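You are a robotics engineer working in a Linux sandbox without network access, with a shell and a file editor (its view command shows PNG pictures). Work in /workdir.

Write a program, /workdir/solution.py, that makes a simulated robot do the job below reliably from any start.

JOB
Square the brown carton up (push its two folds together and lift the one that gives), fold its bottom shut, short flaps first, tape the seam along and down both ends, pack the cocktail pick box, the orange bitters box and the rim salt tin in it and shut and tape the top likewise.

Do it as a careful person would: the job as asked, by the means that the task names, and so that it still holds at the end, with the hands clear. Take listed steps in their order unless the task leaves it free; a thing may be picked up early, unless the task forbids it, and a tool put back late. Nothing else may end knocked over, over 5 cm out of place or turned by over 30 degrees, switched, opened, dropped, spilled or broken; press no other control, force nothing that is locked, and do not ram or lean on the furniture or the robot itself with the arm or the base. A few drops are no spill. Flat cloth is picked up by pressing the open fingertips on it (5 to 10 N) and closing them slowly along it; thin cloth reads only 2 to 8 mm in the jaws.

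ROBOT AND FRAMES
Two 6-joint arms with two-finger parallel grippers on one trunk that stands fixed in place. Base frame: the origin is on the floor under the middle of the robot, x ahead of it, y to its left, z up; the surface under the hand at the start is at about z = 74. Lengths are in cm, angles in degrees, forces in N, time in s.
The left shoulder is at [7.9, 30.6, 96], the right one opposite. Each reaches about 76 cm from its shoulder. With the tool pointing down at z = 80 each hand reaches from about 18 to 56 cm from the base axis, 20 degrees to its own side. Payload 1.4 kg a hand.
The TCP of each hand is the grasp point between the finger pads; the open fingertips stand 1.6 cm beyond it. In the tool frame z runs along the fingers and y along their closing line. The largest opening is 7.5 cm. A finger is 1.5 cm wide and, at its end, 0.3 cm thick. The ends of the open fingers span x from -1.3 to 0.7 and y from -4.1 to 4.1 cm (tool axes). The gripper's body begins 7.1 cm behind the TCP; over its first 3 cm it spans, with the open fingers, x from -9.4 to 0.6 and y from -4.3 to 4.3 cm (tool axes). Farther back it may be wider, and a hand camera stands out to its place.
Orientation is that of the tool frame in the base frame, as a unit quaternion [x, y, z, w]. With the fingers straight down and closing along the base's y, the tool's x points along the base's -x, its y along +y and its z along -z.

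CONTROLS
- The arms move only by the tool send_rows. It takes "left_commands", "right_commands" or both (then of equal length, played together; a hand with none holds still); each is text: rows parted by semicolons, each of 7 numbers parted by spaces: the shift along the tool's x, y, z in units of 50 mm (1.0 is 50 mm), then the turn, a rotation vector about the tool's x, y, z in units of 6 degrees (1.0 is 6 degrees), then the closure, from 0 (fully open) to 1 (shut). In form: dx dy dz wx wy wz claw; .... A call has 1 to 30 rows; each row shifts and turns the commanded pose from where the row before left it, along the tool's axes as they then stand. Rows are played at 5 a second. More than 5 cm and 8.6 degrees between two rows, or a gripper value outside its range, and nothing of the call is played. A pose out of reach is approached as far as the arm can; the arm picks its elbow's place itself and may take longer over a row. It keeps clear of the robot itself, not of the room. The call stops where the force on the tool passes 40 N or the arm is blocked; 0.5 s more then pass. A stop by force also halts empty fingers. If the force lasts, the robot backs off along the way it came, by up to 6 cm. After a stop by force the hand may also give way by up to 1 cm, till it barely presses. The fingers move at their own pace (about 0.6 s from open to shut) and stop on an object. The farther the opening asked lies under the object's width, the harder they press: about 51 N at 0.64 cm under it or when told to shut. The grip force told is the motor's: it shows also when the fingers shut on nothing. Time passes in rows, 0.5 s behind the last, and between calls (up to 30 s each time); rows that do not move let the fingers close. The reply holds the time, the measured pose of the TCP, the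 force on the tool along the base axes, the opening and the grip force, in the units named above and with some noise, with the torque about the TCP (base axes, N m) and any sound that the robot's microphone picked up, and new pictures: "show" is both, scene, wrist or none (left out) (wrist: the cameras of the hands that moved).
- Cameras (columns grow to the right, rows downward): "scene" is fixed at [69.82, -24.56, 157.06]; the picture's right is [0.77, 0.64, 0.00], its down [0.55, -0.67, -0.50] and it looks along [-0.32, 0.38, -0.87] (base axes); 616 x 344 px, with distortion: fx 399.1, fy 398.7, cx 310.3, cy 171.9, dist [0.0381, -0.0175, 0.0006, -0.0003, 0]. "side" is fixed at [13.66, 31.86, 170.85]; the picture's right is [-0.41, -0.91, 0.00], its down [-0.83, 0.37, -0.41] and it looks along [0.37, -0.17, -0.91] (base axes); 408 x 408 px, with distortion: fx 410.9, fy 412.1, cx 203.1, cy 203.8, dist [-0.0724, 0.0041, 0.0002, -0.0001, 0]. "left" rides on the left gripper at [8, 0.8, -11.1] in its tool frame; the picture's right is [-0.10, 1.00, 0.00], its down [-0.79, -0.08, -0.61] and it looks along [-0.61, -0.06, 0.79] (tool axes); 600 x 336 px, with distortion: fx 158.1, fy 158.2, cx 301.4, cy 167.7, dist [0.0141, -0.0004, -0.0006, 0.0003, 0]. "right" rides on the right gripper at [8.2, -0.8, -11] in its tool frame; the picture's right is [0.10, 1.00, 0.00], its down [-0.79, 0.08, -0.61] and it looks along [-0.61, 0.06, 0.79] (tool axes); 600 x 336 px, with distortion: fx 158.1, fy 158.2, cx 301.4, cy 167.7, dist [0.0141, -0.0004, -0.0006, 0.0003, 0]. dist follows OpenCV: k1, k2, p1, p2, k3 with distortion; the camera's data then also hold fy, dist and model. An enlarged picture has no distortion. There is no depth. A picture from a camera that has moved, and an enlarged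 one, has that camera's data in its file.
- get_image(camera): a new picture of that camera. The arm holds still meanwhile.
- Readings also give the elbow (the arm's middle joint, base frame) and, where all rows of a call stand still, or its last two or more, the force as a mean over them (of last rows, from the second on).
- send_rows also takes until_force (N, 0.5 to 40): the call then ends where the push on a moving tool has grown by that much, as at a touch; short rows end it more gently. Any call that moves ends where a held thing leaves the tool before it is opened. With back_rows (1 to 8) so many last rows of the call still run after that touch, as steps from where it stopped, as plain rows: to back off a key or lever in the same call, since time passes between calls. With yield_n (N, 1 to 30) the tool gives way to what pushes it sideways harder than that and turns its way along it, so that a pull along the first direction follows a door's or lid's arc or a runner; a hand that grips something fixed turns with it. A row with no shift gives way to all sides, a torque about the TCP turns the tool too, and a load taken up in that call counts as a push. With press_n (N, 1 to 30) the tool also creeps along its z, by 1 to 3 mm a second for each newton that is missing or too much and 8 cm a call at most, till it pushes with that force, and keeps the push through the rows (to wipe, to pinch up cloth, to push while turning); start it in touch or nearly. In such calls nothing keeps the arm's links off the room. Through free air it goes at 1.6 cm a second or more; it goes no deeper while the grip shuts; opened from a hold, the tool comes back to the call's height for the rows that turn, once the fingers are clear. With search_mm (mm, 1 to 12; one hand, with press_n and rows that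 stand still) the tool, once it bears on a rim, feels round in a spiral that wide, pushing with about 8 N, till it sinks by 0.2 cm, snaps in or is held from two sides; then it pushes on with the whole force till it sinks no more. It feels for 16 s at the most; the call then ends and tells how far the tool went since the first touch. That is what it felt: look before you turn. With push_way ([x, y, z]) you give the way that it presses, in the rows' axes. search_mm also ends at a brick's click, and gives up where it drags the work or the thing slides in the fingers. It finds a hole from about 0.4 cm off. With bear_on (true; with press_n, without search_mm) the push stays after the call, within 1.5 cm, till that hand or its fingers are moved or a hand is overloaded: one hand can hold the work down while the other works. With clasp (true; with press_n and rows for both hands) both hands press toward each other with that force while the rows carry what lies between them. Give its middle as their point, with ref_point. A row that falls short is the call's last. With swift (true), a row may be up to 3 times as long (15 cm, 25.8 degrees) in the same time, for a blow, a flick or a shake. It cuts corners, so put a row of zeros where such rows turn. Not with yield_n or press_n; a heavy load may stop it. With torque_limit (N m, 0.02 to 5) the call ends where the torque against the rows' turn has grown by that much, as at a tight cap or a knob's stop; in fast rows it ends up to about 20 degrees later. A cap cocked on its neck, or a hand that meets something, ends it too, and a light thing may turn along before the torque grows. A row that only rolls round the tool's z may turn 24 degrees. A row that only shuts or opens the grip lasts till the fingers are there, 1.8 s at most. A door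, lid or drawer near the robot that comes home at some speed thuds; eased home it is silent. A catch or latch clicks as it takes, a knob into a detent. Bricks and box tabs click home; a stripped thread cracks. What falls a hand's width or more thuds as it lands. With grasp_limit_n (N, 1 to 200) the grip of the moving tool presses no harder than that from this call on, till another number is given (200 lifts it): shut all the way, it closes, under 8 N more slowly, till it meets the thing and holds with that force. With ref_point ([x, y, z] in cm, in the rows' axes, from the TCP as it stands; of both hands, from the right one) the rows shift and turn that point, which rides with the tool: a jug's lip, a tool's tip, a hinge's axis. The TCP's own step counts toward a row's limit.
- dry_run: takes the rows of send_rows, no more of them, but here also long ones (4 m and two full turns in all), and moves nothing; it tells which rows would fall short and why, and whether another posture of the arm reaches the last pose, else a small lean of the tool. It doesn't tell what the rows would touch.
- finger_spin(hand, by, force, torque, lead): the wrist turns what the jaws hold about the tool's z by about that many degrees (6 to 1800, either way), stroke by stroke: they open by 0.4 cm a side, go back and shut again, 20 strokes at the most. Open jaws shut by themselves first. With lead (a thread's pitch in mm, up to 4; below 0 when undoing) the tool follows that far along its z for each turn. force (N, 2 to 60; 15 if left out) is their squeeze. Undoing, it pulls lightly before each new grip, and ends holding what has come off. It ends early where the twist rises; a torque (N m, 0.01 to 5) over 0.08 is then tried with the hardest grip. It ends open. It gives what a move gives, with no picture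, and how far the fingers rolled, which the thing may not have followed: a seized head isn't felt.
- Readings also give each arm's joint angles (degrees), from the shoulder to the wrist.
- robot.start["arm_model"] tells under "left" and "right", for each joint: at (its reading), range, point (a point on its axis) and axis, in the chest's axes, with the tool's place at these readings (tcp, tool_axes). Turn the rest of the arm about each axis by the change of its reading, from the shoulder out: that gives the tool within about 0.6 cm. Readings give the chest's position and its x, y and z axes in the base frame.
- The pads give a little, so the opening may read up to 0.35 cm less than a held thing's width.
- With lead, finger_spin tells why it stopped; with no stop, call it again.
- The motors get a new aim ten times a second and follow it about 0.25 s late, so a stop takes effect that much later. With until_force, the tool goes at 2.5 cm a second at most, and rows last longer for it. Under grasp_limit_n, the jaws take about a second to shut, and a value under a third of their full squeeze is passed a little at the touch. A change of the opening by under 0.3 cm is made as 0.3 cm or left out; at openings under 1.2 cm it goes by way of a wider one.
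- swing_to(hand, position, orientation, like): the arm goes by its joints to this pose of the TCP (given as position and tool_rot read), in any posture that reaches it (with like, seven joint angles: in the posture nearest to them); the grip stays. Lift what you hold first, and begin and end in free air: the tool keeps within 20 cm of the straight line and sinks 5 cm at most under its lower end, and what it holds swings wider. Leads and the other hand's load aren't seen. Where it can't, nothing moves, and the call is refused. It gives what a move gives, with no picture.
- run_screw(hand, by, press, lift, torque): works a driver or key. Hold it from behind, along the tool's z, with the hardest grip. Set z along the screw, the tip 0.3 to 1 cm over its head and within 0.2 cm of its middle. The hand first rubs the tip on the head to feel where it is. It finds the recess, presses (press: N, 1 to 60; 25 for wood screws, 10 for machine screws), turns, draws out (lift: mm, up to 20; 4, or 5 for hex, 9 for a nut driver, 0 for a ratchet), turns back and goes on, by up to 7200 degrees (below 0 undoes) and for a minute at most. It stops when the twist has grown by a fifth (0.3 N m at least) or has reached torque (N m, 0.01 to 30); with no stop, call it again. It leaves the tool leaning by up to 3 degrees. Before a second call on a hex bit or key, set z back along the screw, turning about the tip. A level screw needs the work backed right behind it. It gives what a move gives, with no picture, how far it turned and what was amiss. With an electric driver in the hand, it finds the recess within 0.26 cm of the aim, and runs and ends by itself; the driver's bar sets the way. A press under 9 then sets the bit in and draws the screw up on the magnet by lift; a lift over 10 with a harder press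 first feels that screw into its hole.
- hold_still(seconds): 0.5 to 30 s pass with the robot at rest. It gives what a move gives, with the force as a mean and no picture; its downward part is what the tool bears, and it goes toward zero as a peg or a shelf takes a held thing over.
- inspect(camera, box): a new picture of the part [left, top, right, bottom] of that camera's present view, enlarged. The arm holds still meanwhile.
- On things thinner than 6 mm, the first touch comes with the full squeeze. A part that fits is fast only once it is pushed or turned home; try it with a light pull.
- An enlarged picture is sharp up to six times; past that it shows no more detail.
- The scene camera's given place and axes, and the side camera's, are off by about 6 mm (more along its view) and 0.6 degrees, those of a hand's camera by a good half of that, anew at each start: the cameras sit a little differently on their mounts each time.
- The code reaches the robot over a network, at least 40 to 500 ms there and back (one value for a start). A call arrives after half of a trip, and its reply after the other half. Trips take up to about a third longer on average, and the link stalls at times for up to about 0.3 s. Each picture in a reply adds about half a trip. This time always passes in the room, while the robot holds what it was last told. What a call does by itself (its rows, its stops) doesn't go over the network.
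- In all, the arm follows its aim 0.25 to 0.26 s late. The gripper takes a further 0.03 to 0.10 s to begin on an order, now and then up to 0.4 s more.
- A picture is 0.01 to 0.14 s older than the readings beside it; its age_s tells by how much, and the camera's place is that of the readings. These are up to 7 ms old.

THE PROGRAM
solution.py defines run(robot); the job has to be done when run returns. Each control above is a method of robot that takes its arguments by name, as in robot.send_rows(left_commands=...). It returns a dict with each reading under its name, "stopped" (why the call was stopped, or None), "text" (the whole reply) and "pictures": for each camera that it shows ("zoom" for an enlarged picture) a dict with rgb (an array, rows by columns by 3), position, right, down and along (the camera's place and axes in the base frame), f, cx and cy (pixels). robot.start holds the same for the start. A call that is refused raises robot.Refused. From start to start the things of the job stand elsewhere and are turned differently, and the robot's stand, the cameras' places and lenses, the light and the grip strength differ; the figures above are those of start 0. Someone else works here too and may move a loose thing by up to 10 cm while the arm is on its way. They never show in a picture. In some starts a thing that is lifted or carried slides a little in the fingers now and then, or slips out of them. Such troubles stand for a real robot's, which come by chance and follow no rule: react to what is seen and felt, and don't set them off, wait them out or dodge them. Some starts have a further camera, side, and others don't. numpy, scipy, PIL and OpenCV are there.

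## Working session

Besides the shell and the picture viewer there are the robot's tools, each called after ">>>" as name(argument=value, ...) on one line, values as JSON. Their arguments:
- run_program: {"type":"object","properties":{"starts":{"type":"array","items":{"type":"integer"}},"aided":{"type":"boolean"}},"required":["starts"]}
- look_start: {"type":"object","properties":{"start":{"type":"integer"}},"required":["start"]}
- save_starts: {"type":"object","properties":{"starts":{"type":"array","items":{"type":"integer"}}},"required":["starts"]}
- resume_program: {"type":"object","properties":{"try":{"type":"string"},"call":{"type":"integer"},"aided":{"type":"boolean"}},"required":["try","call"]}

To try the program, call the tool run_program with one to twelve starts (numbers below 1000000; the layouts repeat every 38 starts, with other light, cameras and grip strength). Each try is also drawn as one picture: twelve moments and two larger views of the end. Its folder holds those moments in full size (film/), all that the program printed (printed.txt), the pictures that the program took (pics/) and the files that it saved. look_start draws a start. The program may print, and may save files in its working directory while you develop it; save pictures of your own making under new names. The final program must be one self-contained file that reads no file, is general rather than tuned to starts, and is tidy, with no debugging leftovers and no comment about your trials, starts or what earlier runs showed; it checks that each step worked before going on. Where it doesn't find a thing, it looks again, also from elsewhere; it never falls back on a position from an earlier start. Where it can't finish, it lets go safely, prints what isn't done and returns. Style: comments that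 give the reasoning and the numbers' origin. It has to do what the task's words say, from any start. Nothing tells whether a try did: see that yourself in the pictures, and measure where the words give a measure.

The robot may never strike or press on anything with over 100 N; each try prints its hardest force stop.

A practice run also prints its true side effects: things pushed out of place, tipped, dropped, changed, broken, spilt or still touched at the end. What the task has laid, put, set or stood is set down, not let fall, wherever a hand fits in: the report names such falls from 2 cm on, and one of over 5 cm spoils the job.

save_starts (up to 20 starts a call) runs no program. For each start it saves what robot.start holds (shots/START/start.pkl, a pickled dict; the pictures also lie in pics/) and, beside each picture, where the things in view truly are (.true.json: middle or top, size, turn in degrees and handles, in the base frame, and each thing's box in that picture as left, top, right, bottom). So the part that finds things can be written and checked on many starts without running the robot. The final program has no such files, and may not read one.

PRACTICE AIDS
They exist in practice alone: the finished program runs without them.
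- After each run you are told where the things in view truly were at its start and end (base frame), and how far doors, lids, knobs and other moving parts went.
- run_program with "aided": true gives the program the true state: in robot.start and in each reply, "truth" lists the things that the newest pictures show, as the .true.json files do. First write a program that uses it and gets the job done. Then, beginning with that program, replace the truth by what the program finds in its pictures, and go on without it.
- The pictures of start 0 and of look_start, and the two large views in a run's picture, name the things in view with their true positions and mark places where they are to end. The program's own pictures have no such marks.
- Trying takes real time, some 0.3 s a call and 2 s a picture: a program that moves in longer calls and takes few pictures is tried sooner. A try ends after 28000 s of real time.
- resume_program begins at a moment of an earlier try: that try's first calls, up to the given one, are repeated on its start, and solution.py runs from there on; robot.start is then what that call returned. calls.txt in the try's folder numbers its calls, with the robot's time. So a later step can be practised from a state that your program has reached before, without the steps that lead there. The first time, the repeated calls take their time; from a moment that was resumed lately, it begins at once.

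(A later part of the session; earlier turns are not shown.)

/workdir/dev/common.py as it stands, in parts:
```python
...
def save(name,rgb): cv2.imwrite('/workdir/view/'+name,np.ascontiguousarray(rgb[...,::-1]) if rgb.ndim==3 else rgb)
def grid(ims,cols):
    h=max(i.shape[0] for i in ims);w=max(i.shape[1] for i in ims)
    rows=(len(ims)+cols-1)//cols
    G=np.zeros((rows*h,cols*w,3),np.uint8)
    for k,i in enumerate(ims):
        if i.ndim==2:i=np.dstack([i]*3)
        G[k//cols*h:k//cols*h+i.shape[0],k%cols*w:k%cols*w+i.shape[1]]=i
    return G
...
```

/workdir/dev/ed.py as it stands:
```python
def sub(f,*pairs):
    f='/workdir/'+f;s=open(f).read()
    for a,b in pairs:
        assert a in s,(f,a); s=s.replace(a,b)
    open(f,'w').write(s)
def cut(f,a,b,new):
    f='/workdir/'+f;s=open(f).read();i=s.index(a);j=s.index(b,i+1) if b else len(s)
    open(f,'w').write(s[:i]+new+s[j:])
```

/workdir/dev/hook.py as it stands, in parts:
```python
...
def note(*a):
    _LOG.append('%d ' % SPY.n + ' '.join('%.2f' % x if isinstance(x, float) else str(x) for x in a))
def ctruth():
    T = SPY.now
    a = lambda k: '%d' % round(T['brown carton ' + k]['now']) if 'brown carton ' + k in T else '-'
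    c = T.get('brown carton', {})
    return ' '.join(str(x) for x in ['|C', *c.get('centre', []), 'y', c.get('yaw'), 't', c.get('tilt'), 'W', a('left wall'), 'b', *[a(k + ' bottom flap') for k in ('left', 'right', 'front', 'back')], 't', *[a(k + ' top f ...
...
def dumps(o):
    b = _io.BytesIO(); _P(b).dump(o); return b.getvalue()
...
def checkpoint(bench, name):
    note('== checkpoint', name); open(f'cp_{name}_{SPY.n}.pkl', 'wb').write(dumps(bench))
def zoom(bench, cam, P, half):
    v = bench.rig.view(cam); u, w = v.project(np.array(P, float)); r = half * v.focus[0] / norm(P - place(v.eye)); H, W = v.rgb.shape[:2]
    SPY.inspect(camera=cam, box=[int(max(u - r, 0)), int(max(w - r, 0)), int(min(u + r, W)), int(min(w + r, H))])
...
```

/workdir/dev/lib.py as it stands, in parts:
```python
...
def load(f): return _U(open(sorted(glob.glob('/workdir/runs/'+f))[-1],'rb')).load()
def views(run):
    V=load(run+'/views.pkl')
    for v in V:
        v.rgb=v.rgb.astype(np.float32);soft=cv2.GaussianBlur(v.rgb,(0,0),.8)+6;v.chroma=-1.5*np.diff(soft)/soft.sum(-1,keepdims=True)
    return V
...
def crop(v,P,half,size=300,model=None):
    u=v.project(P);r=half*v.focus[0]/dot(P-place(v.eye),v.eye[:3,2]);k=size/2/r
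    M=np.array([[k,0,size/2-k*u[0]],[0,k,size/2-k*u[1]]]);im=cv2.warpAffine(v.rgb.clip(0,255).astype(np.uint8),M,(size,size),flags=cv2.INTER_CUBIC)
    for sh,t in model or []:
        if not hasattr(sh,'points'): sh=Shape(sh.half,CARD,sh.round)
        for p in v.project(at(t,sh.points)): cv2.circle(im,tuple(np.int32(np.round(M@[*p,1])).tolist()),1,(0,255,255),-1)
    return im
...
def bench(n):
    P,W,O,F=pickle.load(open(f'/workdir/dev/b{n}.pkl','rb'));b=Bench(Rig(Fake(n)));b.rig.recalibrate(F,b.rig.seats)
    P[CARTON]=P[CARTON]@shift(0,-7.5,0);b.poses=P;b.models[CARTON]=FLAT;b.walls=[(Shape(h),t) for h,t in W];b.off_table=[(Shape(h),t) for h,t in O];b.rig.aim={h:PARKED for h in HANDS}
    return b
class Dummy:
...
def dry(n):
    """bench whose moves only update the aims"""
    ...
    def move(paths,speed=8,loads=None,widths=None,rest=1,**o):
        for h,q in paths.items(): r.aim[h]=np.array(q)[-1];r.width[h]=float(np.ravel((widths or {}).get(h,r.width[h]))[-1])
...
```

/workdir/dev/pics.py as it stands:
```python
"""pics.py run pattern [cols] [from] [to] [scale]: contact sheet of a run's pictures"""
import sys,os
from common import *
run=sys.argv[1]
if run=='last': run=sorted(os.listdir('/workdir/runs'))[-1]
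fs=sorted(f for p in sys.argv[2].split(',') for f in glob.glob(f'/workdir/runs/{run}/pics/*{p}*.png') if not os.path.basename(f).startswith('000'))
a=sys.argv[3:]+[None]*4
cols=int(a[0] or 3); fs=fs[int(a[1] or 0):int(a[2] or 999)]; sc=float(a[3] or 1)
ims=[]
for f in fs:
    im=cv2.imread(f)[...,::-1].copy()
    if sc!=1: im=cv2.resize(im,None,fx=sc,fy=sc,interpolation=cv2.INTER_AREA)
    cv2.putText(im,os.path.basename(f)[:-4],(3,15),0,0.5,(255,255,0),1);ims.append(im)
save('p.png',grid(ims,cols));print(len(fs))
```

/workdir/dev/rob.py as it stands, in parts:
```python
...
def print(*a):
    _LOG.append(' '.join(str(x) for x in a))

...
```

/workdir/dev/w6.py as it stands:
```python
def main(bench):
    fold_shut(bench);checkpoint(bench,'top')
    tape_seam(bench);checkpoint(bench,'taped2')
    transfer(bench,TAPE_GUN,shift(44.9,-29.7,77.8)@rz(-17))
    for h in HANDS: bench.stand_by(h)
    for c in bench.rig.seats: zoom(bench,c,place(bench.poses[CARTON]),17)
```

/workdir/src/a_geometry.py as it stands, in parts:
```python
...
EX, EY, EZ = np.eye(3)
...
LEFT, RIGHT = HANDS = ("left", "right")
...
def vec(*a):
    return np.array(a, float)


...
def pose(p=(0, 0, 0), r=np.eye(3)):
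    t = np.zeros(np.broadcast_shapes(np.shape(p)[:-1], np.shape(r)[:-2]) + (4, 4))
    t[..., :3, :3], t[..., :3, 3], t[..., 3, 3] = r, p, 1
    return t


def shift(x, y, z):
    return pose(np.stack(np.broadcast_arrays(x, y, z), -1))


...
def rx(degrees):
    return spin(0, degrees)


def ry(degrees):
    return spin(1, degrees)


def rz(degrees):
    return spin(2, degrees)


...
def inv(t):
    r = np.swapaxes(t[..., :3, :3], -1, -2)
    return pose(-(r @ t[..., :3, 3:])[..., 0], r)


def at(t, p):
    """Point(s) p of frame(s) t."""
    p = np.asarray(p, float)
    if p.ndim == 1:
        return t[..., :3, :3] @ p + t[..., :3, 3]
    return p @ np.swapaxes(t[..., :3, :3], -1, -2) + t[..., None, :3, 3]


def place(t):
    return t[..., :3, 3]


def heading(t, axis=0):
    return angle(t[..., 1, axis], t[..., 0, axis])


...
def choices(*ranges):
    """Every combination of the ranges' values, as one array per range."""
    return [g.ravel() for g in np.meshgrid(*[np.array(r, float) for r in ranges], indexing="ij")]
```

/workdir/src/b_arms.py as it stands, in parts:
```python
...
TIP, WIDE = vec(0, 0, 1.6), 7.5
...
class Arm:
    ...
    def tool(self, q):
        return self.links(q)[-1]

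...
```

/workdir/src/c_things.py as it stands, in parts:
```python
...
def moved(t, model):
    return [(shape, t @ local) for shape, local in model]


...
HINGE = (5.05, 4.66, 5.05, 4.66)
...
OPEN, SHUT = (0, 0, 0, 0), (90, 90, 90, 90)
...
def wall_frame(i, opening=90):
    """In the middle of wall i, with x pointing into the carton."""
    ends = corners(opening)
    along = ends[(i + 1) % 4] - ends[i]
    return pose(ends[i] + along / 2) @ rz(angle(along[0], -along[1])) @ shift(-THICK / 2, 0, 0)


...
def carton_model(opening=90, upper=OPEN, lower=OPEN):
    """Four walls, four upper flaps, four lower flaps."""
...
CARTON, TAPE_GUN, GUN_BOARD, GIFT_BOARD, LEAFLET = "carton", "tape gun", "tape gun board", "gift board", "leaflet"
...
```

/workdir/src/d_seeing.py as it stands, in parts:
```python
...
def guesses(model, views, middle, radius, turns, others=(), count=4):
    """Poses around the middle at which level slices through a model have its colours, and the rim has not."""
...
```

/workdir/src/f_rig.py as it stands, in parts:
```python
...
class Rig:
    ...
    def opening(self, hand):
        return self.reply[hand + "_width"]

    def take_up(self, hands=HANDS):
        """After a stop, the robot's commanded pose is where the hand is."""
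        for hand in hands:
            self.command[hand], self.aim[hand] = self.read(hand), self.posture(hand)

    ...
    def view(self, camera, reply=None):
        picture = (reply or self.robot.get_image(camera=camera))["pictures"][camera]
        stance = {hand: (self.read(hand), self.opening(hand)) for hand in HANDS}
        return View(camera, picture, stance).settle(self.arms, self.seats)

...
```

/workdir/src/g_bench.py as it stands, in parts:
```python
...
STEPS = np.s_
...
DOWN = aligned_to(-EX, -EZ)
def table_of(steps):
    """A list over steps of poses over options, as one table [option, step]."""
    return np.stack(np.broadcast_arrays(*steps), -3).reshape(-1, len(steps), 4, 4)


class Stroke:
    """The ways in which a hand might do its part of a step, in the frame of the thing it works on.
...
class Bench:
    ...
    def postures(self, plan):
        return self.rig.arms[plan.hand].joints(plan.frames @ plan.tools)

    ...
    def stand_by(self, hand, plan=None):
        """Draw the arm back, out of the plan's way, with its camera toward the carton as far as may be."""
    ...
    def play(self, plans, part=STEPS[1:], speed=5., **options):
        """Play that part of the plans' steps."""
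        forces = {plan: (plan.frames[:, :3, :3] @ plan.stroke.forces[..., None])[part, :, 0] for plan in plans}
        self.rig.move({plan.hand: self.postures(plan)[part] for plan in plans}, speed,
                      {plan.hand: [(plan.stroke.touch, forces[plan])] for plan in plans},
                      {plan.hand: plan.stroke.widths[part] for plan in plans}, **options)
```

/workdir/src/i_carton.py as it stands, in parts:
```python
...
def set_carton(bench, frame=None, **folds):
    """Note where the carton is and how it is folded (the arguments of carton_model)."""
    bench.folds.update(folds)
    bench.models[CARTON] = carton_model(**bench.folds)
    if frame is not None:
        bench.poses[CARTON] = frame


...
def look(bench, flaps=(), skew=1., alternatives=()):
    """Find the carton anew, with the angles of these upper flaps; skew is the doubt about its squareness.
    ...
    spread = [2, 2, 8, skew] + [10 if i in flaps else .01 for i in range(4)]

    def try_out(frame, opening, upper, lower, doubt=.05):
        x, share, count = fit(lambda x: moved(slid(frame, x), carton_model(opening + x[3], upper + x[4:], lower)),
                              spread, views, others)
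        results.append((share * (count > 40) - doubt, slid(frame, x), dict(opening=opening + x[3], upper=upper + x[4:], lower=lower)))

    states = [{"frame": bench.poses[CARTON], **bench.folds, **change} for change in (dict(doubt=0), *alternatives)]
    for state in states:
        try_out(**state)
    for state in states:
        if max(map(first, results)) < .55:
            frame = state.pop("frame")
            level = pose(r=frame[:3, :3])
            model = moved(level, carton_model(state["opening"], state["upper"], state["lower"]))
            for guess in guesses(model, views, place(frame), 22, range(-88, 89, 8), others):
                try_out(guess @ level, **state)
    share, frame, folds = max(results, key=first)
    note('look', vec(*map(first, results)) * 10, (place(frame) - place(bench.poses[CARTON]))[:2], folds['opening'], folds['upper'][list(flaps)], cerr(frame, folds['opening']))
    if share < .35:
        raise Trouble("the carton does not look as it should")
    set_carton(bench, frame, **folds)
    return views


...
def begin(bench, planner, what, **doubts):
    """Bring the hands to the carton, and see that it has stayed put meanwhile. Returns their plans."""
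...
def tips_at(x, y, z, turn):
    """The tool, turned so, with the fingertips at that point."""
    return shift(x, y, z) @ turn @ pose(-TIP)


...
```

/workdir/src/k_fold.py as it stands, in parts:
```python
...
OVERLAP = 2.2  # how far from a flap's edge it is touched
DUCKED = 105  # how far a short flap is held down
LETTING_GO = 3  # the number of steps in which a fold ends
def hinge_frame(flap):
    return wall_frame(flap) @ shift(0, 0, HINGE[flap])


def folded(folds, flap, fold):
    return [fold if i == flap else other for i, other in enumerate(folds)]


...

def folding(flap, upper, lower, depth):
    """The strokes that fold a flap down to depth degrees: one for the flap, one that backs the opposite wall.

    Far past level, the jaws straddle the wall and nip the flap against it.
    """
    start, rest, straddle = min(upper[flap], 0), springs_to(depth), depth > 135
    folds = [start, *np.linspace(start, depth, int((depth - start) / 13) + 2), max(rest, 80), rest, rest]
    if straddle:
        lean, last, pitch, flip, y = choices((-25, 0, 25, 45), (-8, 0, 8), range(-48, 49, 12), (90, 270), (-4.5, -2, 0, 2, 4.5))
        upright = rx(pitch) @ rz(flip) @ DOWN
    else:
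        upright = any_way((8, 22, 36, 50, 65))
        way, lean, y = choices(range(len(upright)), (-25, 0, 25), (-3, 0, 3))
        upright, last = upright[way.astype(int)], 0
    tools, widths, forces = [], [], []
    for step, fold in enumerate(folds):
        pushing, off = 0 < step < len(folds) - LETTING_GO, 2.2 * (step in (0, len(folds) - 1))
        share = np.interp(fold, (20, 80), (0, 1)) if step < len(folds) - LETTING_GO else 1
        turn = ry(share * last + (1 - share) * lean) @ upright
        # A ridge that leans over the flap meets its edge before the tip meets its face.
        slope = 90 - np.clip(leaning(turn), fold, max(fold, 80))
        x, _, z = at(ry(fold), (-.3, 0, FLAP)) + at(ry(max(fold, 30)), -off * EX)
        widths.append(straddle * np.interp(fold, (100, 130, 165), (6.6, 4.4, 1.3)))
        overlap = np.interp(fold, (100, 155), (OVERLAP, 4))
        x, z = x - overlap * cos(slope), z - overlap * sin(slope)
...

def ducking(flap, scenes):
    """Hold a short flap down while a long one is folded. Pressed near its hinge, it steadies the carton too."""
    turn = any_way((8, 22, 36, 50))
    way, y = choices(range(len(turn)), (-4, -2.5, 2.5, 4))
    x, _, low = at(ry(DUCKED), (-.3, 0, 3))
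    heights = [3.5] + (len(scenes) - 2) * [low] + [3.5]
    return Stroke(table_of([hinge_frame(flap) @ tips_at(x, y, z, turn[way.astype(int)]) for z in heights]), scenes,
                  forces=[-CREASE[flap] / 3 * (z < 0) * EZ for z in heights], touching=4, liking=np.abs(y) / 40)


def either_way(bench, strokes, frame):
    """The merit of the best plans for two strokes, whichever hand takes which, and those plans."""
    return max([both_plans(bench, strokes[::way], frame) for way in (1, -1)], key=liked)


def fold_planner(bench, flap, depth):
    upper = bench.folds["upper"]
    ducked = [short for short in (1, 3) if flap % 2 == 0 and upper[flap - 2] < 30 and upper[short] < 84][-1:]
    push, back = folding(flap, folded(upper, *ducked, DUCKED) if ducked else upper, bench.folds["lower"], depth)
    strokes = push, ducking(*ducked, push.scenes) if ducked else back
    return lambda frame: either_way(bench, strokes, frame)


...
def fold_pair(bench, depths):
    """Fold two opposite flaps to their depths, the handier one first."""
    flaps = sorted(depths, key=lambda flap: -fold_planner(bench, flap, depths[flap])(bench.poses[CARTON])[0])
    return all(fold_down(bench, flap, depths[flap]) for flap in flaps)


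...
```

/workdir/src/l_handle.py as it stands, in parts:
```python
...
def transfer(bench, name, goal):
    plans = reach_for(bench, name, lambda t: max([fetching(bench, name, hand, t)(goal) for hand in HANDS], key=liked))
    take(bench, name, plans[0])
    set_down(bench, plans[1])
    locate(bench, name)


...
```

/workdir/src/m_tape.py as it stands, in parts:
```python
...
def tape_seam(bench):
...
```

```bash
cd /workdir; cat > /tmp/e.py <<'E'
import sys;sys.path.insert(0,'/workdir/dev')
from ed import *
cut('src/k_fold.py','def ducking(','def either_way(','''def ducking(flap, y, back):
    """Back the wall opposite a long flap with one finger, while the other holds down the short flap at y."""
    pitch, lean, yaw, flip = choices(range(20, 71, 7), (-20, -10, 0, 10), (-20, -10, 0, 10, 20), (90, 270))
    turn, steps = ry(lean) @ rz(yaw) @ rx(np.sign(y) * pitch) @ rz(flip) @ DOWN, len(back.scenes)
    low = HINGE[1] - HINGE[0] + at(ry(DUCKED), (-.3, 0, 10.7 - abs(y)))[2]
    tools = [hinge_frame(flap - 2) @ tips_at(*tip, turn) @ shift(0, -2 * np.sign(turn[:, 0, 1]), 0)
             for tip in ((2, -1.7 * y, 3.5), (3.2, -y, low))]
    return Stroke(table_of(tools[:1] + (steps - 2) * tools[1:] + tools[:1]), back.scenes, 4., touching=7, slack=.3,
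                  forces=back.forces - np.outer(np.arange(steps) % (steps - 1) > 0, 7 * EZ), liking=-np.abs(lean) / 60 - np.abs(yaw) / 100)


''')
sub('src/k_fold.py',('''    push, back = folding(flap, folded(upper, *ducked, DUCKED) if ducked else upper, bench.folds["lower"], depth)
    strokes = push, ducking(*ducked, push.scenes) if ducked else back
''','''    strokes = folding(flap, upper, bench.folds["lower"], depth)
    for short in ducked:
        y = 7.2 * np.sign(at(inv(wall_frame(flap)), place(wall_frame(short)))[1])
        push, back = folding(flap, folded(upper, short, DUCKED), bench.folds["lower"], depth, [.9 * y])
        strokes = push, ducking(flap, y, back)
'''),("def folding(flap, upper, lower, depth):","def folding(flap, upper, lower, depth, places=(-3, 0, 3)):"),("(-25, 0, 25), (-3, 0, 3))","(-25, 0, 25), places)"),("DUCKED = 105","DUCKED = 112"))
cut('src/i_carton.py','''    for state in states:
        if max(map''','''    share, frame, folds = max(results''','''    for state in states:
        if max(map(first, results)) < .55:
            level = pose(r=state["frame"][:3, :3])
            model = moved(level, carton_model(state["opening"], state["upper"], state["lower"]))
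            for guess in guesses(model, views, place(state["frame"]), 22, range(-88, 89, 8), others):
                try_out(**state | dict(frame=guess @ level))
    if flaps:  # every fold gets its turn in the place that was found
        found = max(results, key=first)[1]
        for state in states:
            try_out(**state | dict(frame=found))
''')
E
python3 /tmp/e.py; cat > /tmp/a.py <<'E'
import sys;sys.path.insert(0,'/workdir/dev')
from lib import *
import lib
b=dry(0);b.packed=dict.fromkeys(GOODS)
_d=ducking
def d(*a):
    s=_d(*a);print(len(s.tools),s.merit.max());i=(s.merit+s.liking).argmax();print(at(s.tools[i,:2],TIP),s.tools[i,1,:3,:3].T,s.forces[[0,1,5,-2,-1]]);return s
lib.ducking=d
for up,fl,d_ in (((0,89,0,70),0,93),((0,89,0,70),2,93)):
  set_carton(b,shift(35,9,79.22)@rz(161),opening=90,upper=up,lower=SHUT);p=fold_planner(b,fl,d_);print(up,fl)
  for x,y in ((35,9),(42,4),(42,-8)): print(' ',x,y,*['%4.1f'%m if m>0 else '   .' for h in range(-180,180,20) for m in [p(shift(x,y,79.22)@rz(h))[0]]])
b=load('053*/cp_salt*');print(heading(b.poses[CARTON]),b.side)
E
python3 /tmp/a.py
```

```text
181 1.0
[[ 7.68 12.24  8.55]
 [ 6.48  7.2   3.63]] [[-0.   -0.83  0.56]
 [-1.    0.   -0.  ]
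 [-0.   -0.56 -0.83]] [[ 0.    0.    0.  ]
 [-1.28  0.   -7.  ]
 [-3.81  0.   -7.  ]
 [ 0.    0.   -7.  ]
 [ 0.    0.    0.  ]]
(0, 89, 0, 70) 0
  35 9  1.0  1.0  1.0  1.0    .    .    .  1.0  1.0  1.0  1.0  0.9  0.4  0.3    .    .  0.6  1.0
  42 4  1.0  1.0  1.0  1.0    .    .    .    .  1.0  1.0  1.0  1.0  0.9  0.4  1.0  1.0  1.0  0.9
  42 -8  1.0  1.0  0.7    .    .    .    .    .  1.0  1.0  1.0  1.0  1.0  0.9  1.0  0.8  0.7  1.0
181 1.0
[[-7.67 12.24  8.55]
 [-6.47  7.2   3.63]] [[-0.   -0.83  0.56]
 [-1.    0.   -0.  ]
 [ 0.   -0.56 -0.83]] [[ 0.    0.    0.  ]
 [ 1.28  0.   -7.  ]
 [ 3.81  0.   -7.  ]
 [ 0.    0.   -7.  ]
 [ 0.    0.    0.  ]]
(0, 89, 0, 70) 2
  35 9  1.0  1.0  1.0    .    .    .  1.0  1.0  1.0  1.0  1.0    .    .    .  0.3  0.4  1.0  1.0
  42 4  1.0  1.0    .    .    .    .  0.6  1.0  1.0  1.0  1.0  0.6  1.0  1.0  1.0  1.0  1.0  1.0
  42 -8  1.0  1.0  0.6    .    .    .  1.0  1.0  1.0  1.0  0.9  1.0  1.0  1.0  0.4  0.9  0.9  1.0
-19.38176582291781 -1
```

```bash
cd /workdir/dev; sed -i 's/^def grid(ims,cols.*/&\n    if not len(ims): raise SystemExit("no pics")/' common.py; ./B w6.py 053 salt; cat > G <<'E'
#!/bin/bash
# short log
/workdir/dev/L "$1" 400 | sed -E 's/err \[[^]]*\]//; s/\[.(left|right)., .(left|right).\]//; s/ +/ /g' | cut -c1-${2:-150}
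E
chmod +x G
```

```text
/workdir/runs/053_start0/cp_salt_436.pkl
```

>>> resume_program(try="053_start0", call=436, aided=true)

```text
start 0: the program ran to its end; ended at 1618 s after 166 calls; force stops 0; side effects: none; picture: runs/056_start0/film.png
truly, at the start (base frame, cm): brown carton middle [41.3, 12.3, 74.2], turned -105.0 degrees; cocktail pick box middle [41.1, 44.8, 76.0], turned -141.0 degrees; brown carton inside top [37.0, 13.5, 81.8], turned -105.0 degrees; orange bitters box middle [46.7, 37.8, 76.9], turned -141.0 degrees; rim salt tin middle [35.3, 52.0, 76.8], turned -141.0 degrees; brown carton back bottom flap middle [28.8, 0.1, 75.1], turned to 0.0 degrees (shut 90.0, open 0.0); brown carton back wall middle [37.4, -2.2, 75.1], turned to 178.0 degrees (shut 90.0, open 0.0); gift board middle [40.8, 45.2, 74.4], turned -141.0 degrees; brown carton front bottom flap middle [32.7, 14.6, 74.2], turned to 0.0 degrees (shut 90.0, open 0.0); brown carton back top flap middle [46.0, -4.5, 75.1], turned to 0.0 degrees (shut 90.0, open 0.0); brown carton left bottom flap middle [33.9, 17.4, 74.8], turned to 0.0 degrees (shut 90.0, open 0.0); brown carton left wall middle [42.1, 15.2, 74.8], turned to 2.0 degrees (shut 90.0, open 0.0); brown carton front top flap middle [49.9, 10.0, 74.2], turned to 0.0 degrees (shut 90.0, open 0.0); brown carton left top flap middle [50.3, 13.0, 74.8], turned to 0.0 degrees (shut 90.0, open 0.0); red tape gun middle [45.7, -29.5, 77.8], turned -17.0 degrees; tape gun board middle [46.1, -29.9, 74.4], turned -107.0 degrees
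truly, at the end (base frame, cm): brown carton middle [43.3, -14.9, 79.2], turned -128.0 degrees; cocktail pick box middle [37.7, -14.5, 75.8], turned -125.0 degrees; brown carton inside top [37.2, -10.2, 74.8], turned -128.0 degrees; orange bitters box middle [36.7, -6.9, 76.7], turned 55.0 degrees; rim salt tin middle [43.9, -6.3, 76.6], turned 111.0 degrees; brown carton left top flap middle [41.3, -5.1, 84.7], turned to 78.3 degrees (shut 90.0, open 0.0); brown carton right wall middle [30.4, -19.0, 79.2], turned to 87.4 degrees (shut 90.0, open 0.0); brown carton right top flap middle [32.7, -15.8, 83.8], turned to 92.5 degrees (shut 90.0, open 0.0); brown carton front top flap middle [43.3, -14.9, 88.1], turned to -0.2 degrees (shut 90.0, open 0.0); brown carton left wall middle [43.5, -2.0, 79.2], turned to 87.4 degrees (shut 90.0, open 0.0); brown carton right bottom flap middle [32.7, -15.8, 74.5], turned to 89.7 degrees (shut 90.0, open 0.0); brown carton back top flap middle [31.6, -6.8, 88.0], turned to 17.3 degrees (shut 90.0, open 0.0); brown carton back wall middle [30.7, -6.1, 79.2], turned to 92.6 degrees (shut 90.0, open 0.0); brown carton back bottom flap middle [33.7, -8.4, 74.2], turned to 90.0 degrees (shut 90.0, open 0.0); tape gun board middle [45.3, -33.1, 74.4], turned -98.0 degrees; red tape gun middle [47.4, -34.9, 77.8], turned -51.0 degrees
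truly, parts that move: brown carton back bottom flap turns from 90 (shut) to 0 (open) degrees: 0 at the start, 0 to 90.3 on the way, 90 at the end; brown carton back wall turns from 90 (shut) to 0 (open) degrees: 178 at the start, 92.6 to 178 on the way, 92.6 at the end; brown carton front bottom flap turns from 90 (shut) to 0 (open) degrees: 0 at the start, 0 to 90.3 on the way, 90 at the end; brown carton back top flap turns from 90 (shut) to 0 (open) degrees: 0 at the start, 0 to 34 on the way, 17.3 at the end; brown carton left bottom flap turns from 90 (shut) to 0 (open) degrees: 0 at the start, 0 to 90 on the way, 89.7 at the end; brown carton left wall turns from 90 (shut) to 0 (open) degrees: 2 at the start, 2 to 87.4 on the way, 87.4 at the end; brown carton front top flap turns from 90 (shut) to 0 (open) degrees: 0 at the start, -0.2 to 1 on the way, -0.2 at the end; brown carton left top flap turns from 90 (shut) to 0 (open) degrees: 0 at the start, 0 to 129.7 on the way, 78.3 at the end
```

```bash
cd /workdir/dev && ./G | sed -E 's/b [0-9 -]+ t/t/'; python3 pics.py last zoom 2
```

```text
/workdir/runs/056_start0
436 fold it 1.00 
443 look [7.5] [ 0.1 -0.1] 93.38 [] 1.0 |C 43.2 7.0 79.2 y -110.0 t 90 W 87 t 1 1 1 0
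445 |C 43.1 6.8 79.2 y -110.0 t 90 W 87 t 122 1 0 0 6.14 1.68
450 look [8.1 7.4 7.3 8.1 7.4 7.3] [-0. -0.] 93.23 [76.6] 0.9 |C 43.1 6.8 79.2 y -110.0 t 90 W 87 t 72 1 0 0
450 fold it 0.60 
458 look [7.4] [ 0. -0.1] 92.46 [] 0.8 |C 43.1 6.8 79.2 y -110.0 t 90 W 87 t 72 1 0 0
461 |C 42.4 4.6 79.2 y -113.0 t 90 W 87 t 72 150 0 0 1.81 7.07
466 look [7.9 7.4 7.6 7.9 7.1 7.6] [-0.4 -1.5] 92.40 [81.5] 1.0 |C 42.7 5.1 79.2 y -112.0 t 90 W 87 t 72 90 0 0
466 fold it 1.00 
474 look [7.6] [ 0.1 -0.1] 92.73 [] 0.9 |C 42.7 5.1 79.2 y -112.0 t 90 W 87 t 72 90 0 0
476 |C 44.0 -2.6 79.2 y -113.0 t 90 W 87 t 72 90 0 7 7.71 7.20
481 look [ 0. -0.5 -0.5 6.9 3.1 6.9 3.9 7. 8.3 6.5] [ 1.6 -7.6] 92.23 [6.4] 0.9 |C 44.2 -2.8 79.2 y -114.0 t 90 W 87 t 72 90 0 7
481 fold it 1.00 
489 look [8.] [-0.1 -0. ] 92.25 [] 1.0 |C 44.2 -2.8 79.2 y -114.0 t 90 W 87 t 72 90 0 7
491 |C 44.3 -2.7 79.2 y -114.0 t 90 W 87 t 126 90 0 7 6.52 1.86
496 look [8.1 7.2 7.1 8.1 7.3 7.2] [0.2 0.2] 93.05 [72.4] 0.9 |C 44.3 -2.6 79.2 y -114.0 t 90 W 87 t 76 90 0 7
496 fold it 0.71 
504 look [8.4] [-0. 0.1] 92.22 [] 0.9 |C 44.3 -2.6 79.2 y -114.0 t 90 W 87 t 76 90 0 7
507 |C 43.3 -3.7 79.2 y -114.0 t 90 W 87 t 76 150 0 7 1.85 6.72
512 look [7.5 6.9 6.9 7.5 7.1 6.8] [-1.1 -1.2] 92.46 [77.5] 0.9 |C 43.3 -3.7 79.2 y -114.0 t 90 W 87 t 76 93 0 7
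512 fold it 1.00 
521 look [7.8] [-0. -0.] 92.53 [] 1.0 |C 43.3 -3.7 79.2 y -114.0 t 90 W 87 t 76 93 0 7
523 |C 41.8 -7.2 79.2 y -113.0 t 90 W 87 t 82 93 0 34 6.64 4.99
528 look [0.8 0.7 1.6 7.2 2.2 2. 7.1 7.2 8.2 8.2] [-0.5 -6.2] 92.58 [16.6] 0.9 |C 43.0 -9.4 79.2 y -110.0 t 90 W 87 t 76 93 0 17
528 fold it 1.00 
536 look [8.2] [0.1 0. ] 93.01 [] 0.9 |C 43.0 -9.4 79.2 y -110.0 t 90 W 87 t 76 93 0 17
538 |C 43.1 -9.0 79.2 y -111.0 t 90 W 87 t 126 93 0 17 6.61 1.84
543 look [7.8 7.1 7.3 7.8 7.1 7.3] [0.1 0.5] 92.92 [71.7] 1.0 |C 43.1 -8.9 79.2 y -111.0 t 90 W 87 t 76 93 0 17
543 position 0.24 0.26 (([38., -3.]), -60, -20)
543 fold it 0.24 
550 look [7.9] [ 0.1 -0. ] 92.50 [] 0.9 |C 43.1 -8.9 79.2 y -111.0 t 90 W 87 t 76 93 0 17
553 |C 42.4 -9.4 79.2 y -108.0 t 90 W 87 t 76 152 0 17 1.87 6.57
558 look [8.1 7.7 7.6 8. 7.7 7.6] [-0.9 -0.7] 92.17 [85.1] 1.0 |C 42.4 -9.4 79.2 y -108.0 t 90 W 87 t 76 94 0 17
558 fold it 1.00 
567 look [8.] [0. 0.] 92.65 [] 1.0 |C 42.4 -9.4 79.2 y -108.0 t 90 W 87 t 76 94 0 17
569 |C 42.9 -15.3 79.2 y -127.0 t 90 W 87 t 76 94 0 17 8.91 5.39
574 look [2.8 3. 3.5 6.2 2.3 1. 1.5 6.1 6.9 6.9] [ 1.7 -3.7] 92.05 [17.] 1.0 |C 43.0 -15.3 79.2 y -127.0 t 90 W 87 t 76 93 0 17
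574 fold it 1.00 
582 look [8.1] [ 0.1 -0.1] 92.56 [] 0.9 |C 43.0 -15.3 79.2 y -127.0 t 90 W 87 t 76 93 0 17
584 |C 43.1 -15.1 79.2 y -127.0 t 90 W 87 t 129 92 0 17 6.71 1.90
589 look [8.8 8.5 8.5 8.9 8.5 8.5] [0.2 0.2] 92.61 [46.8] 0.9 |C 43.1 -15.1 79.2 y -127.0 t 90 W 87 t 78 92 0 17
589 fold it 1.00 
595 look [8.2] [0. 0.] 92.76 [] 0.9 |C 43.1 -15.1 79.2 y -127.0 t 90 W 87 t 78 92 0 17
597 |C 43.3 -14.9 79.2 y -128.0 t 90 W 87 t 130 92 0 17 6.75 1.84
602 look [8.6 8.3 8.4 8.6 8.3 8.4] [0.1 0.2] 92.45 [54.4] 1.0 |C 43.3 -14.9 79.2 y -128.0 t 90 W 87 t 78 92 0 17
602 FAIL fold_shut:1669 < main:2123 Trouble('a flap does not stay folded')no pics
```

```bash
cd /workdir/dev && ./C 056 473 477 | cut -c1-130; cat > /tmp/a.py <<'E'
import sys;sys.path.insert(0,'/workdir/dev')
from lib import *
V=[v for v in views('056*') if 470<v.call<=474];P=vec(35,7.5,86)
save('p.png',grid([crop(v,P,22,420) for v in V[:2]]+[cv2.resize(v.rgb.clip(0,255).astype(np.uint8),None,fx=.8,fy=.8) for v in V[2:]],2))
calls,_=pickle.load(open('/workdir/runs/056_start0/calls.pkl','rb'));b=load('056*/end.pkl');K=shift(34.9,7.6,79.22)@rz(-22)
for n,k,r in calls:
    if n in(474,475):
        b.rig.reply=r
        for h in HANDS: t=inv(K)@b.rig.tool(h);print(n,h,at(t,TIP),t[:3,0],t[:3,2])
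E
python3 /tmp/a.py
```

```text
475 [43.7 12.8 81.2] 3.99 [-2 -1  1] [33.3 13.7 82.4] 0.0 [-1  1  1] C 44.0 -2.6 79.2 -113.0 90 87 90 90 90 90 72 90 0 7 
476 [43.7 12.8 81.2] 3.99 [-3  0  0] [33.3 13.7 82.4] 0.0 [0 0 1] C 44.0 -2.6 79.2 -113.0 90 87 90 90 90 90 72 90 0 7 
477 [46.5 16.  87.7] 3.99 [-3  0  0] [32.7 15.1 89.3] 0.0 [ 0  1 -2] C 44.2 -2.8 79.2 -114.0 90 87 90 90 90 90 72 90 0 7 Traceback (most recent call last):
  File "/tmp/a.py", line 9, in <module>
    for h in HANDS: t=inv(K)@b.rig.tool(h);print(n,h,at(t,TIP),t[:3,0],t[:3,2])
                             ~~~~~~~~~~^^^
  File "/workdir/src/f_rig.py", line 29, in tool
    return self.arms[hand].tool(self.posture(hand))
                                ~~~~~~~~~~~~^^^^^^
  File "/workdir/src/f_rig.py", line 26, in posture
    return self.read(hand) + self.arms[hand].misreading(self.read(hand))
           ~~~~~~~~~^^^^^^
  File "/workdir/src/f_rig.py", line 22, in read
    turn = Rotation.from_quat(self.reply[hand + "_tool_rot"]).as_matrix()
                              ~~~~~~~~~~^^^^^^^^^^^^^^^^^^^^
KeyError: 'left_tool_rot'
```

View /workdir/view/p.png

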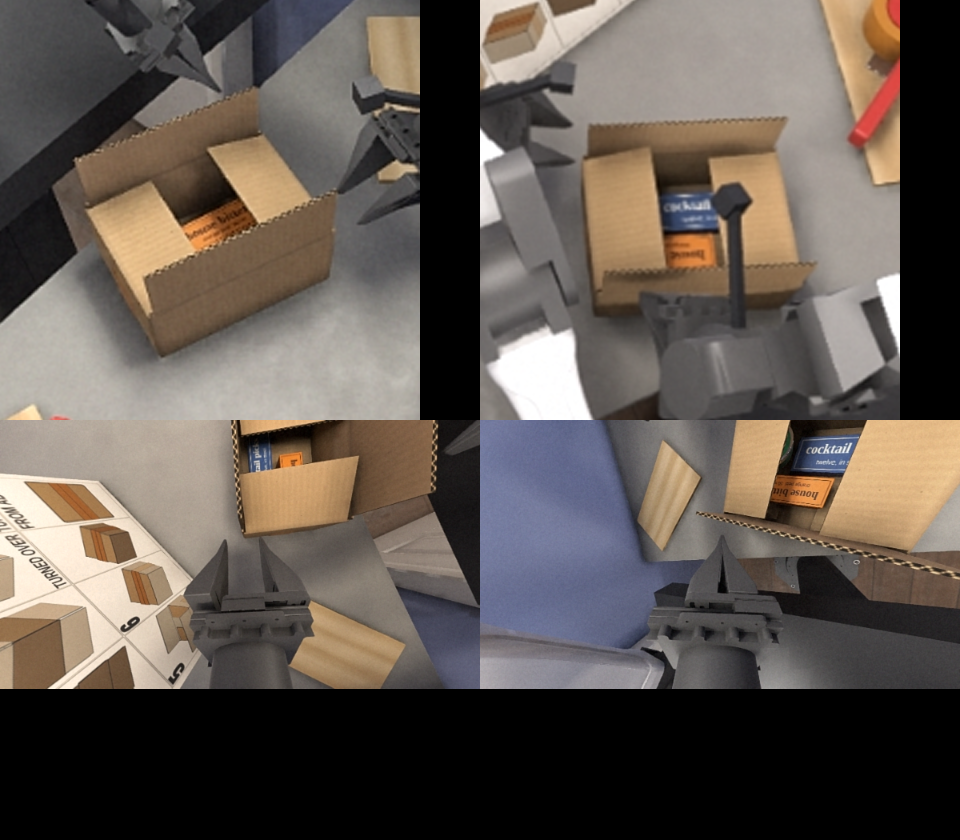

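```bash
cd /workdir/dev && cat >> hook.py <<'E'
_position = position
def position(bench, planning):
    open(f'cp_at{SPY.n}_{SPY.n}.pkl', 'wb').write(dumps(bench)); return _position(bench, planning)
def fine(bench, plans, a, n, frame=None):
    """from step a-1 to a in n parts"""
    K = bench.poses[CARTON]
    for s in np.linspace(0, 1, n + 1)[1:]:
        mix = lambda t: t[a - 1] * (1 - s) + t[a] * s
        bench.rig.move({p.hand: [mix(bench.postures(p))] for p in plans}, 5, {p.hand: [(p.stroke.touch, p.frames[a][:3, :3] @ mix(p.stroke.forces))] for p in plans}, {p.hand: mix(p.stroke.widths) for p in plans})
        note(*[at(inv(K) @ bench.rig.tool(p.hand), p.stroke.touch) for p in plans], ctruth())
E
cp ../runs/056_start0/end.pkl ../runs/056_start0/cp_x_470.pkl; cat > w7.py <<'E'
def main(bench):
    rig=bench.rig;rig.reply=SPY.start;rig.take_up();rig.width={h:rig.opening(h) for h in HANDS}
    set_carton(bench,shift(34.9,7.6,79.22)@rz(-22),upper=(0,89,0,72));look(bench)
    plans=begin(bench,fold_planner(bench,0,93),'x');note(*[p.tools[1][:3,[0,2]].T.ravel()*10 for p in plans])
    bench.play(plans,STEPS[:1])
    fine(bench,plans,1,7)
    for c in rig.seats: zoom(bench,c,place(bench.poses[CARTON])+6*EZ,19)
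    rig.view(LEFT)
    for a in (2,3,4): fine(bench,plans,a,1)
E
./B w7.py 056 x
```

```text
/workdir/runs/056_start0/cp_x_470.pkl
```

>>> resume_program(try="056_start0", call=470, aided=true)

```text
start 0: the program ran to its end; ended at 1272 s after 27 calls; force stops 0; side effects: carton left is still touched; carton left top is still touched; carton back top is still touched; picture: runs/057_start0/film.png
truly, at the start (base frame, cm): brown carton middle [41.3, 12.3, 74.2], turned -105.0 degrees; cocktail pick box middle [41.1, 44.8, 76.0], turned -141.0 degrees; brown carton inside top [37.0, 13.5, 81.8], turned -105.0 degrees; orange bitters box middle [46.7, 37.8, 76.9], turned -141.0 degrees; rim salt tin middle [35.3, 52.0, 76.8], turned -141.0 degrees; brown carton back bottom flap middle [28.8, 0.1, 75.1], turned to 0.0 degrees (shut 90.0, open 0.0); brown carton back wall middle [37.4, -2.2, 75.1], turned to 178.0 degrees (shut 90.0, open 0.0); gift board middle [40.8, 45.2, 74.4], turned -141.0 degrees; brown carton front bottom flap middle [32.7, 14.6, 74.2], turned to 0.0 degrees (shut 90.0, open 0.0); brown carton back top flap middle [46.0, -4.5, 75.1], turned to 0.0 degrees (shut 90.0, open 0.0); brown carton left bottom flap middle [33.9, 17.4, 74.8], turned to 0.0 degrees (shut 90.0, open 0.0); brown carton left wall middle [42.1, 15.2, 74.8], turned to 2.0 degrees (shut 90.0, open 0.0); brown carton front top flap middle [49.9, 10.0, 74.2], turned to 0.0 degrees (shut 90.0, open 0.0); brown carton left top flap middle [50.3, 13.0, 74.8], turned to 0.0 degrees (shut 90.0, open 0.0); red tape gun middle [45.7, -29.5, 77.8], turned -17.0 degrees; tape gun board middle [46.1, -29.9, 74.4], turned -107.0 degrees
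truly, at the end (base frame, cm): brown carton middle [40.0, 2.5, 79.2], turned -118.0 degrees; cocktail pick box middle [34.6, 1.6, 75.8], turned -117.0 degrees; orange bitters box middle [32.4, 8.8, 76.7], turned 63.0 degrees; brown carton left top flap middle [36.5, 11.9, 84.7], turned to 77.3 degrees (shut 90.0, open 0.0); brown carton back top flap middle [27.5, 8.5, 87.8], turned to 23.5 degrees (shut 90.0, open 0.0); brown carton left wall middle [38.1, 15.3, 79.2], turned to 87.4 degrees (shut 90.0, open 0.0); brown carton front top flap middle [40.0, 2.5, 88.1], turned to 0.3 degrees (shut 90.0, open 0.0); brown carton back wall middle [26.2, 9.2, 79.2], turned to 92.6 degrees (shut 90.0, open 0.0); brown carton front bottom flap middle [36.6, 4.3, 74.2], turned to 90.1 degrees (shut 90.0, open 0.0); brown carton right top flap middle [29.7, -0.1, 83.9], turned to 90.4 degrees (shut 90.0, open 0.0); brown carton back bottom flap middle [29.5, 7.4, 74.2], turned to 90.1 degrees (shut 90.0, open 0.0); brown carton right bottom flap middle [29.7, -0.1, 74.6], turned to 89.8 degrees (shut 90.0, open 0.0); brown carton right wall middle [28.0, -3.6, 79.2], turned to 87.4 degrees (shut 90.0, open 0.0); carton leaflet middle [73.6, 11.8, 87.3], turned -73.0 degrees; gift board middle [40.8, 45.2, 74.4], turned -141.0 degrees; tape gun board middle [46.1, -29.9, 74.4], turned -107.0 degrees
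truly, parts that move: brown carton back bottom flap turns from 90 (shut) to 0 (open) degrees: 0 at the start, 0 to 90.3 on the way, 90.1 at the end; brown carton back wall turns from 90 (shut) to 0 (open) degrees: 178 at the start, 92.6 to 178 on the way, 92.6 at the end; brown carton front bottom flap turns from 90 (shut) to 0 (open) degrees: 0 at the start, 0 to 90.3 on the way, 90.1 at the end; brown carton back top flap turns from 90 (shut) to 0 (open) degrees: 0 at the start, 0 to 23.5 on the way, 23.5 at the end; brown carton left bottom flap turns from 90 (shut) to 0 (open) degrees: 0 at the start, 0 to 90 on the way, 89.8 at the end; brown carton left wall turns from 90 (shut) to 0 (open) degrees: 2 at the start, 2 to 87.5 on the way, 87.4 at the end; brown carton front top flap turns from 90 (shut) to 0 (open) degrees: 0 at the start, 0 to 1 on the way, 0.3 at the end; brown carton left top flap turns from 90 (shut) to 0 (open) degrees: 0 at the start, 0 to 121.9 on the way, 77.3 at the end
```

```bash
cd /workdir/dev && ./G | sed -E 's/b [0-9 -]+ t/t/'; python3 pics.py last zoom 2
```

```text
/workdir/runs/057_start0
474 look [7.6] [-0.2 -0.2] 92.75 [] 0.9 |C 42.7 5.1 79.2 y -112.0 t 90 W 87 t 72 90 0 0
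474 x 1.00 
481 look [6.5] [-0. 0.1] 92.30 [] 0.9 |C 42.7 5.1 79.2 y -112.0 t 90 W 87 t 72 90 0 0
481 [-0. -8.3 5.6 -0. -5.6 -8.3] [-7.1 -2.3 -6.6 3.8 6.6 -6.4]
483 [ 7.6 11.8 7.5] [-10.5 6.4 11.7] |C 42.7 5.1 79.2 y -112.0 t 90 W 87 t 72 90 0 0
484 [ 7.3 11.2 6.5] [-10.1 6.4 11.5] |C 42.7 5.1 79.2 y -112.0 t 90 W 87 t 72 90 0 0
485 [ 7.1 10.7 5.5] [-9.7 6.3 11.4] |C 42.7 5.1 79.2 y -112.0 t 90 W 87 t 72 90 0 0
486 [ 6.9 10.1 5.2] [-9.4 6.4 11.3] |C 42.5 4.8 79.2 y -112.0 t 90 W 87 t 72 90 0 0
487 [6.6 9.1 4.9] [-9. 6.3 11.2] |C 41.9 3.9 79.2 y -112.0 t 90 W 87 t 72 90 0 0
488 [6.6 8.1 4.8] [-8.9 6.4 11.1] |C 41.0 3.2 79.2 y -115.0 t 90 W 87 t 74 90 0 3
489 [6.4 7.3 4.6] [-8.7 6.4 11. ] |C 40.0 2.5 79.2 y -118.0 t 90 W 87 t 77 90 0 5
495 [6.3 7.3 4.6] [-7.4 6.4 10.7] |C 40.0 2.5 79.2 y -118.0 t 90 W 88 t 77 90 0 14
496 [6.3 7.3 4.6] [-6.4 6.5 10.3] |C 40.0 2.5 79.2 y -118.0 t 90 W 87 t 77 90 0 23
497 [6.3 7.2 4.6] [-6.2 6.8 9.9] |C 40.0 2.5 79.2 y -118.0 t 90 W 87 t 77 90 0 24
2
```

```bash
cd /workdir && cat > /tmp/e.py <<'E'
import sys;sys.path.insert(0,'/workdir/dev')
from ed import *
sub('src/k_fold.py',("folds = [start, *np.linspace","folds = [start, start, *np.linspace"),
("pushing, off = 0 < step < len(folds) - LETTING_GO, 2.2 * (step in (0, len(folds) - 1))","pushing, off = 1 < step < len(folds) - LETTING_GO, 2.2 * (step in (0, 1, len(folds) - 1))"),
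('''((2, -1.7 * y, 3.5), (3.2, -y, low))]
    return Stroke(table_of(tools[:1] + (steps - 2) * tools[1:] + tools[:1]), back.scenes, 4., touching=7, slack=.3,
                  forces=back.forces - np.outer(np.arange(steps) % (steps - 1) > 0, 7 * EZ), liking''','''((2, -1.7 * y, 3.5), (2.4, -y, 2), (3.2, -y, low))]
    return Stroke(table_of(tools)[:, stages], back.scenes, 4., back.forces - np.outer(stages == 2, 6 * EZ),
                  touching=7, slack=.3, liking'''),
("turn, steps = ry(lean) @ rz(yaw) @ rx(np.sign(y) * pitch) @ rz(flip) @ DOWN, len(back.scenes)","turn = ry(lean) @ rz(yaw) @ rx(np.sign(y) * pitch) @ rz(flip) @ DOWN\n    stages = np.array([0, 1] + (len(back.scenes) - 4) * [2] + [1, 0])  # straight down at last, or the carton is dragged along"))
E
python3 /tmp/e.py; cd dev; cat > w7.py <<'E'
def main(bench):
    rig=bench.rig;rig.reply=SPY.start;rig.take_up();rig.width={h:rig.opening(h) for h in HANDS}
    set_carton(bench,shift(34.9,7.6,79.22)@rz(-22),upper=(0,89,0,72));look(bench)
    if not fold_pair(bench,{0:93,2:93}): return
    checkpoint(bench,'top')
    tape_seam(bench);checkpoint(bench,'taped2')
    transfer(bench,TAPE_GUN,shift(44.9,-29.7,77.8)@rz(-17))
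    for h in HANDS: bench.stand_by(h)
    for c in bench.rig.seats: zoom(bench,c,place(bench.poses[CARTON]),17)
E
./B w7.py 056 x
```

```text
/workdir/runs/056_start0/cp_x_470.pkl
```

>>> resume_program(try="056_start0", call=470, aided=true)

```text
start 0: the program ran to its end; ended at 1339 s after 36 calls; force stops 0; side effects: carton back is still touched; carton front top is still touched; picture: runs/058_start0/film.png
truly, at the start (base frame, cm): brown carton middle [41.3, 12.3, 74.2], turned -105.0 degrees; cocktail pick box middle [41.1, 44.8, 76.0], turned -141.0 degrees; brown carton inside top [37.0, 13.5, 81.8], turned -105.0 degrees; orange bitters box middle [46.7, 37.8, 76.9], turned -141.0 degrees; rim salt tin middle [35.3, 52.0, 76.8], turned -141.0 degrees; brown carton back bottom flap middle [28.8, 0.1, 75.1], turned to 0.0 degrees (shut 90.0, open 0.0); brown carton back wall middle [37.4, -2.2, 75.1], turned to 178.0 degrees (shut 90.0, open 0.0); gift board middle [40.8, 45.2, 74.4], turned -141.0 degrees; brown carton front bottom flap middle [32.7, 14.6, 74.2], turned to 0.0 degrees (shut 90.0, open 0.0); brown carton back top flap middle [46.0, -4.5, 75.1], turned to 0.0 degrees (shut 90.0, open 0.0); brown carton left bottom flap middle [33.9, 17.4, 74.8], turned to 0.0 degrees (shut 90.0, open 0.0); brown carton left wall middle [42.1, 15.2, 74.8], turned to 2.0 degrees (shut 90.0, open 0.0); brown carton front top flap middle [49.9, 10.0, 74.2], turned to 0.0 degrees (shut 90.0, open 0.0); brown carton left top flap middle [50.3, 13.0, 74.8], turned to 0.0 degrees (shut 90.0, open 0.0); red tape gun middle [45.7, -29.5, 77.8], turned -17.0 degrees; tape gun board middle [46.1, -29.9, 74.4], turned -107.0 degrees
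truly, at the end (base frame, cm): brown carton middle [40.1, 5.7, 79.2], turned -113.0 degrees; cocktail pick box middle [34.9, 4.3, 75.8], turned -113.0 degrees; brown carton inside top [33.1, 8.7, 74.8], turned -113.0 degrees; orange bitters box middle [32.0, 11.3, 76.7], turned 68.0 degrees; rim salt tin middle [39.2, 12.8, 76.6], turned 124.0 degrees; brown carton front top flap middle [40.0, 5.8, 88.1], turned to 2.9 degrees (shut 90.0, open 0.0); brown carton back wall middle [25.8, 11.2, 79.2], turned to 92.5 degrees (shut 90.0, open 0.0); brown carton back top flap middle [28.5, 10.0, 86.7], turned to 51.9 degrees (shut 90.0, open 0.0); brown carton back bottom flap middle [29.3, 9.7, 74.2], turned to 90.1 degrees (shut 90.0, open 0.0); brown carton left top flap middle [35.8, 14.7, 84.2], turned to 85.3 degrees (shut 90.0, open 0.0); brown carton right top flap middle [30.1, 2.2, 83.9], turned to 90.4 degrees (shut 90.0, open 0.0); brown carton left bottom flap middle [35.8, 14.7, 74.5], turned to 89.8 degrees (shut 90.0, open 0.0); brown carton left wall middle [37.2, 18.2, 79.2], turned to 87.5 degrees (shut 90.0, open 0.0); brown carton right wall middle [28.7, -1.4, 79.2], turned to 87.5 degrees (shut 90.0, open 0.0); brown carton front bottom flap middle [36.6, 7.2, 74.2], turned to 90.1 degrees (shut 90.0, open 0.0); carton leaflet middle [73.6, 11.8, 87.3], turned -73.0 degrees
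truly, parts that move: brown carton back bottom flap turns from 90 (shut) to 0 (open) degrees: 0 at the start, 0 to 90.2 on the way, 90.1 at the end; brown carton back wall turns from 90 (shut) to 0 (open) degrees: 178 at the start, 92.5 to 178 on the way, 92.5 at the end; brown carton front bottom flap turns from 90 (shut) to 0 (open) degrees: 0 at the start, 0 to 90.2 on the way, 90.1 at the end; brown carton back top flap turns from 90 (shut) to 0 (open) degrees: 0 at the start, 0 to 90.3 on the way, 51.9 at the end; brown carton left bottom flap turns from 90 (shut) to 0 (open) degrees: 0 at the start, 0 to 89.9 on the way, 89.8 at the end; brown carton left wall turns from 90 (shut) to 0 (open) degrees: 2 at the start, 2 to 87.5 on the way, 87.5 at the end; brown carton front top flap turns from 90 (shut) to 0 (open) degrees: 0 at the start, 0 to 2.9 on the way, 2.9 at the end; brown carton left top flap turns from 90 (shut) to 0 (open) degrees: 0 at the start, 0 to 104.5 on the way, 85.3 at the end
```

```bash
cd /workdir/dev && ./G | sed -E 's/b [0-9 -]+ t/t/'; python3 pics.py last zoom 2
```

```text
/workdir/runs/058_start0
474 look [7.5] [-0.2 -0.2] 92.66 [] 0.9 |C 42.7 5.1 79.2 y -112.0 t 90 W 87 t 72 90 0 0
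474 fold it 1.00 
481 look [7.2] [-0. 0.] 92.69 [] 0.9 |C 42.7 5.1 79.2 y -112.0 t 90 W 87 t 72 90 0 0
484 |C 42.7 5.1 79.2 y -112.0 t 90 W 88 t 104 90 0 90 7.23 5.37
489 look [8.1 5.4 6.7 8.1 5.4 6.8] [-0. 0.] 92.85 [50.9] 0.9 |C 42.7 5.1 79.2 y -112.0 t 90 W 88 t 85 90 0 52
489 fold it 1.00 
498 look [8.7] [0.1 0. ] 92.41 [] 0.9 |C 42.7 5.1 79.2 y -112.0 t 90 W 88 t 85 90 0 52
501 |C 40.6 5.6 79.2 y -112.0 t 90 W 88 t 85 90 1 52 0.91 6.72
506 look [3.2 6. 3. 5.3 7.1 7.1] [-2.4 0.6] 91.92 [9.1] 0.8 |C 40.1 5.7 79.2 y -113.0 t 90 W 88 t 85 90 3 52no pics
```

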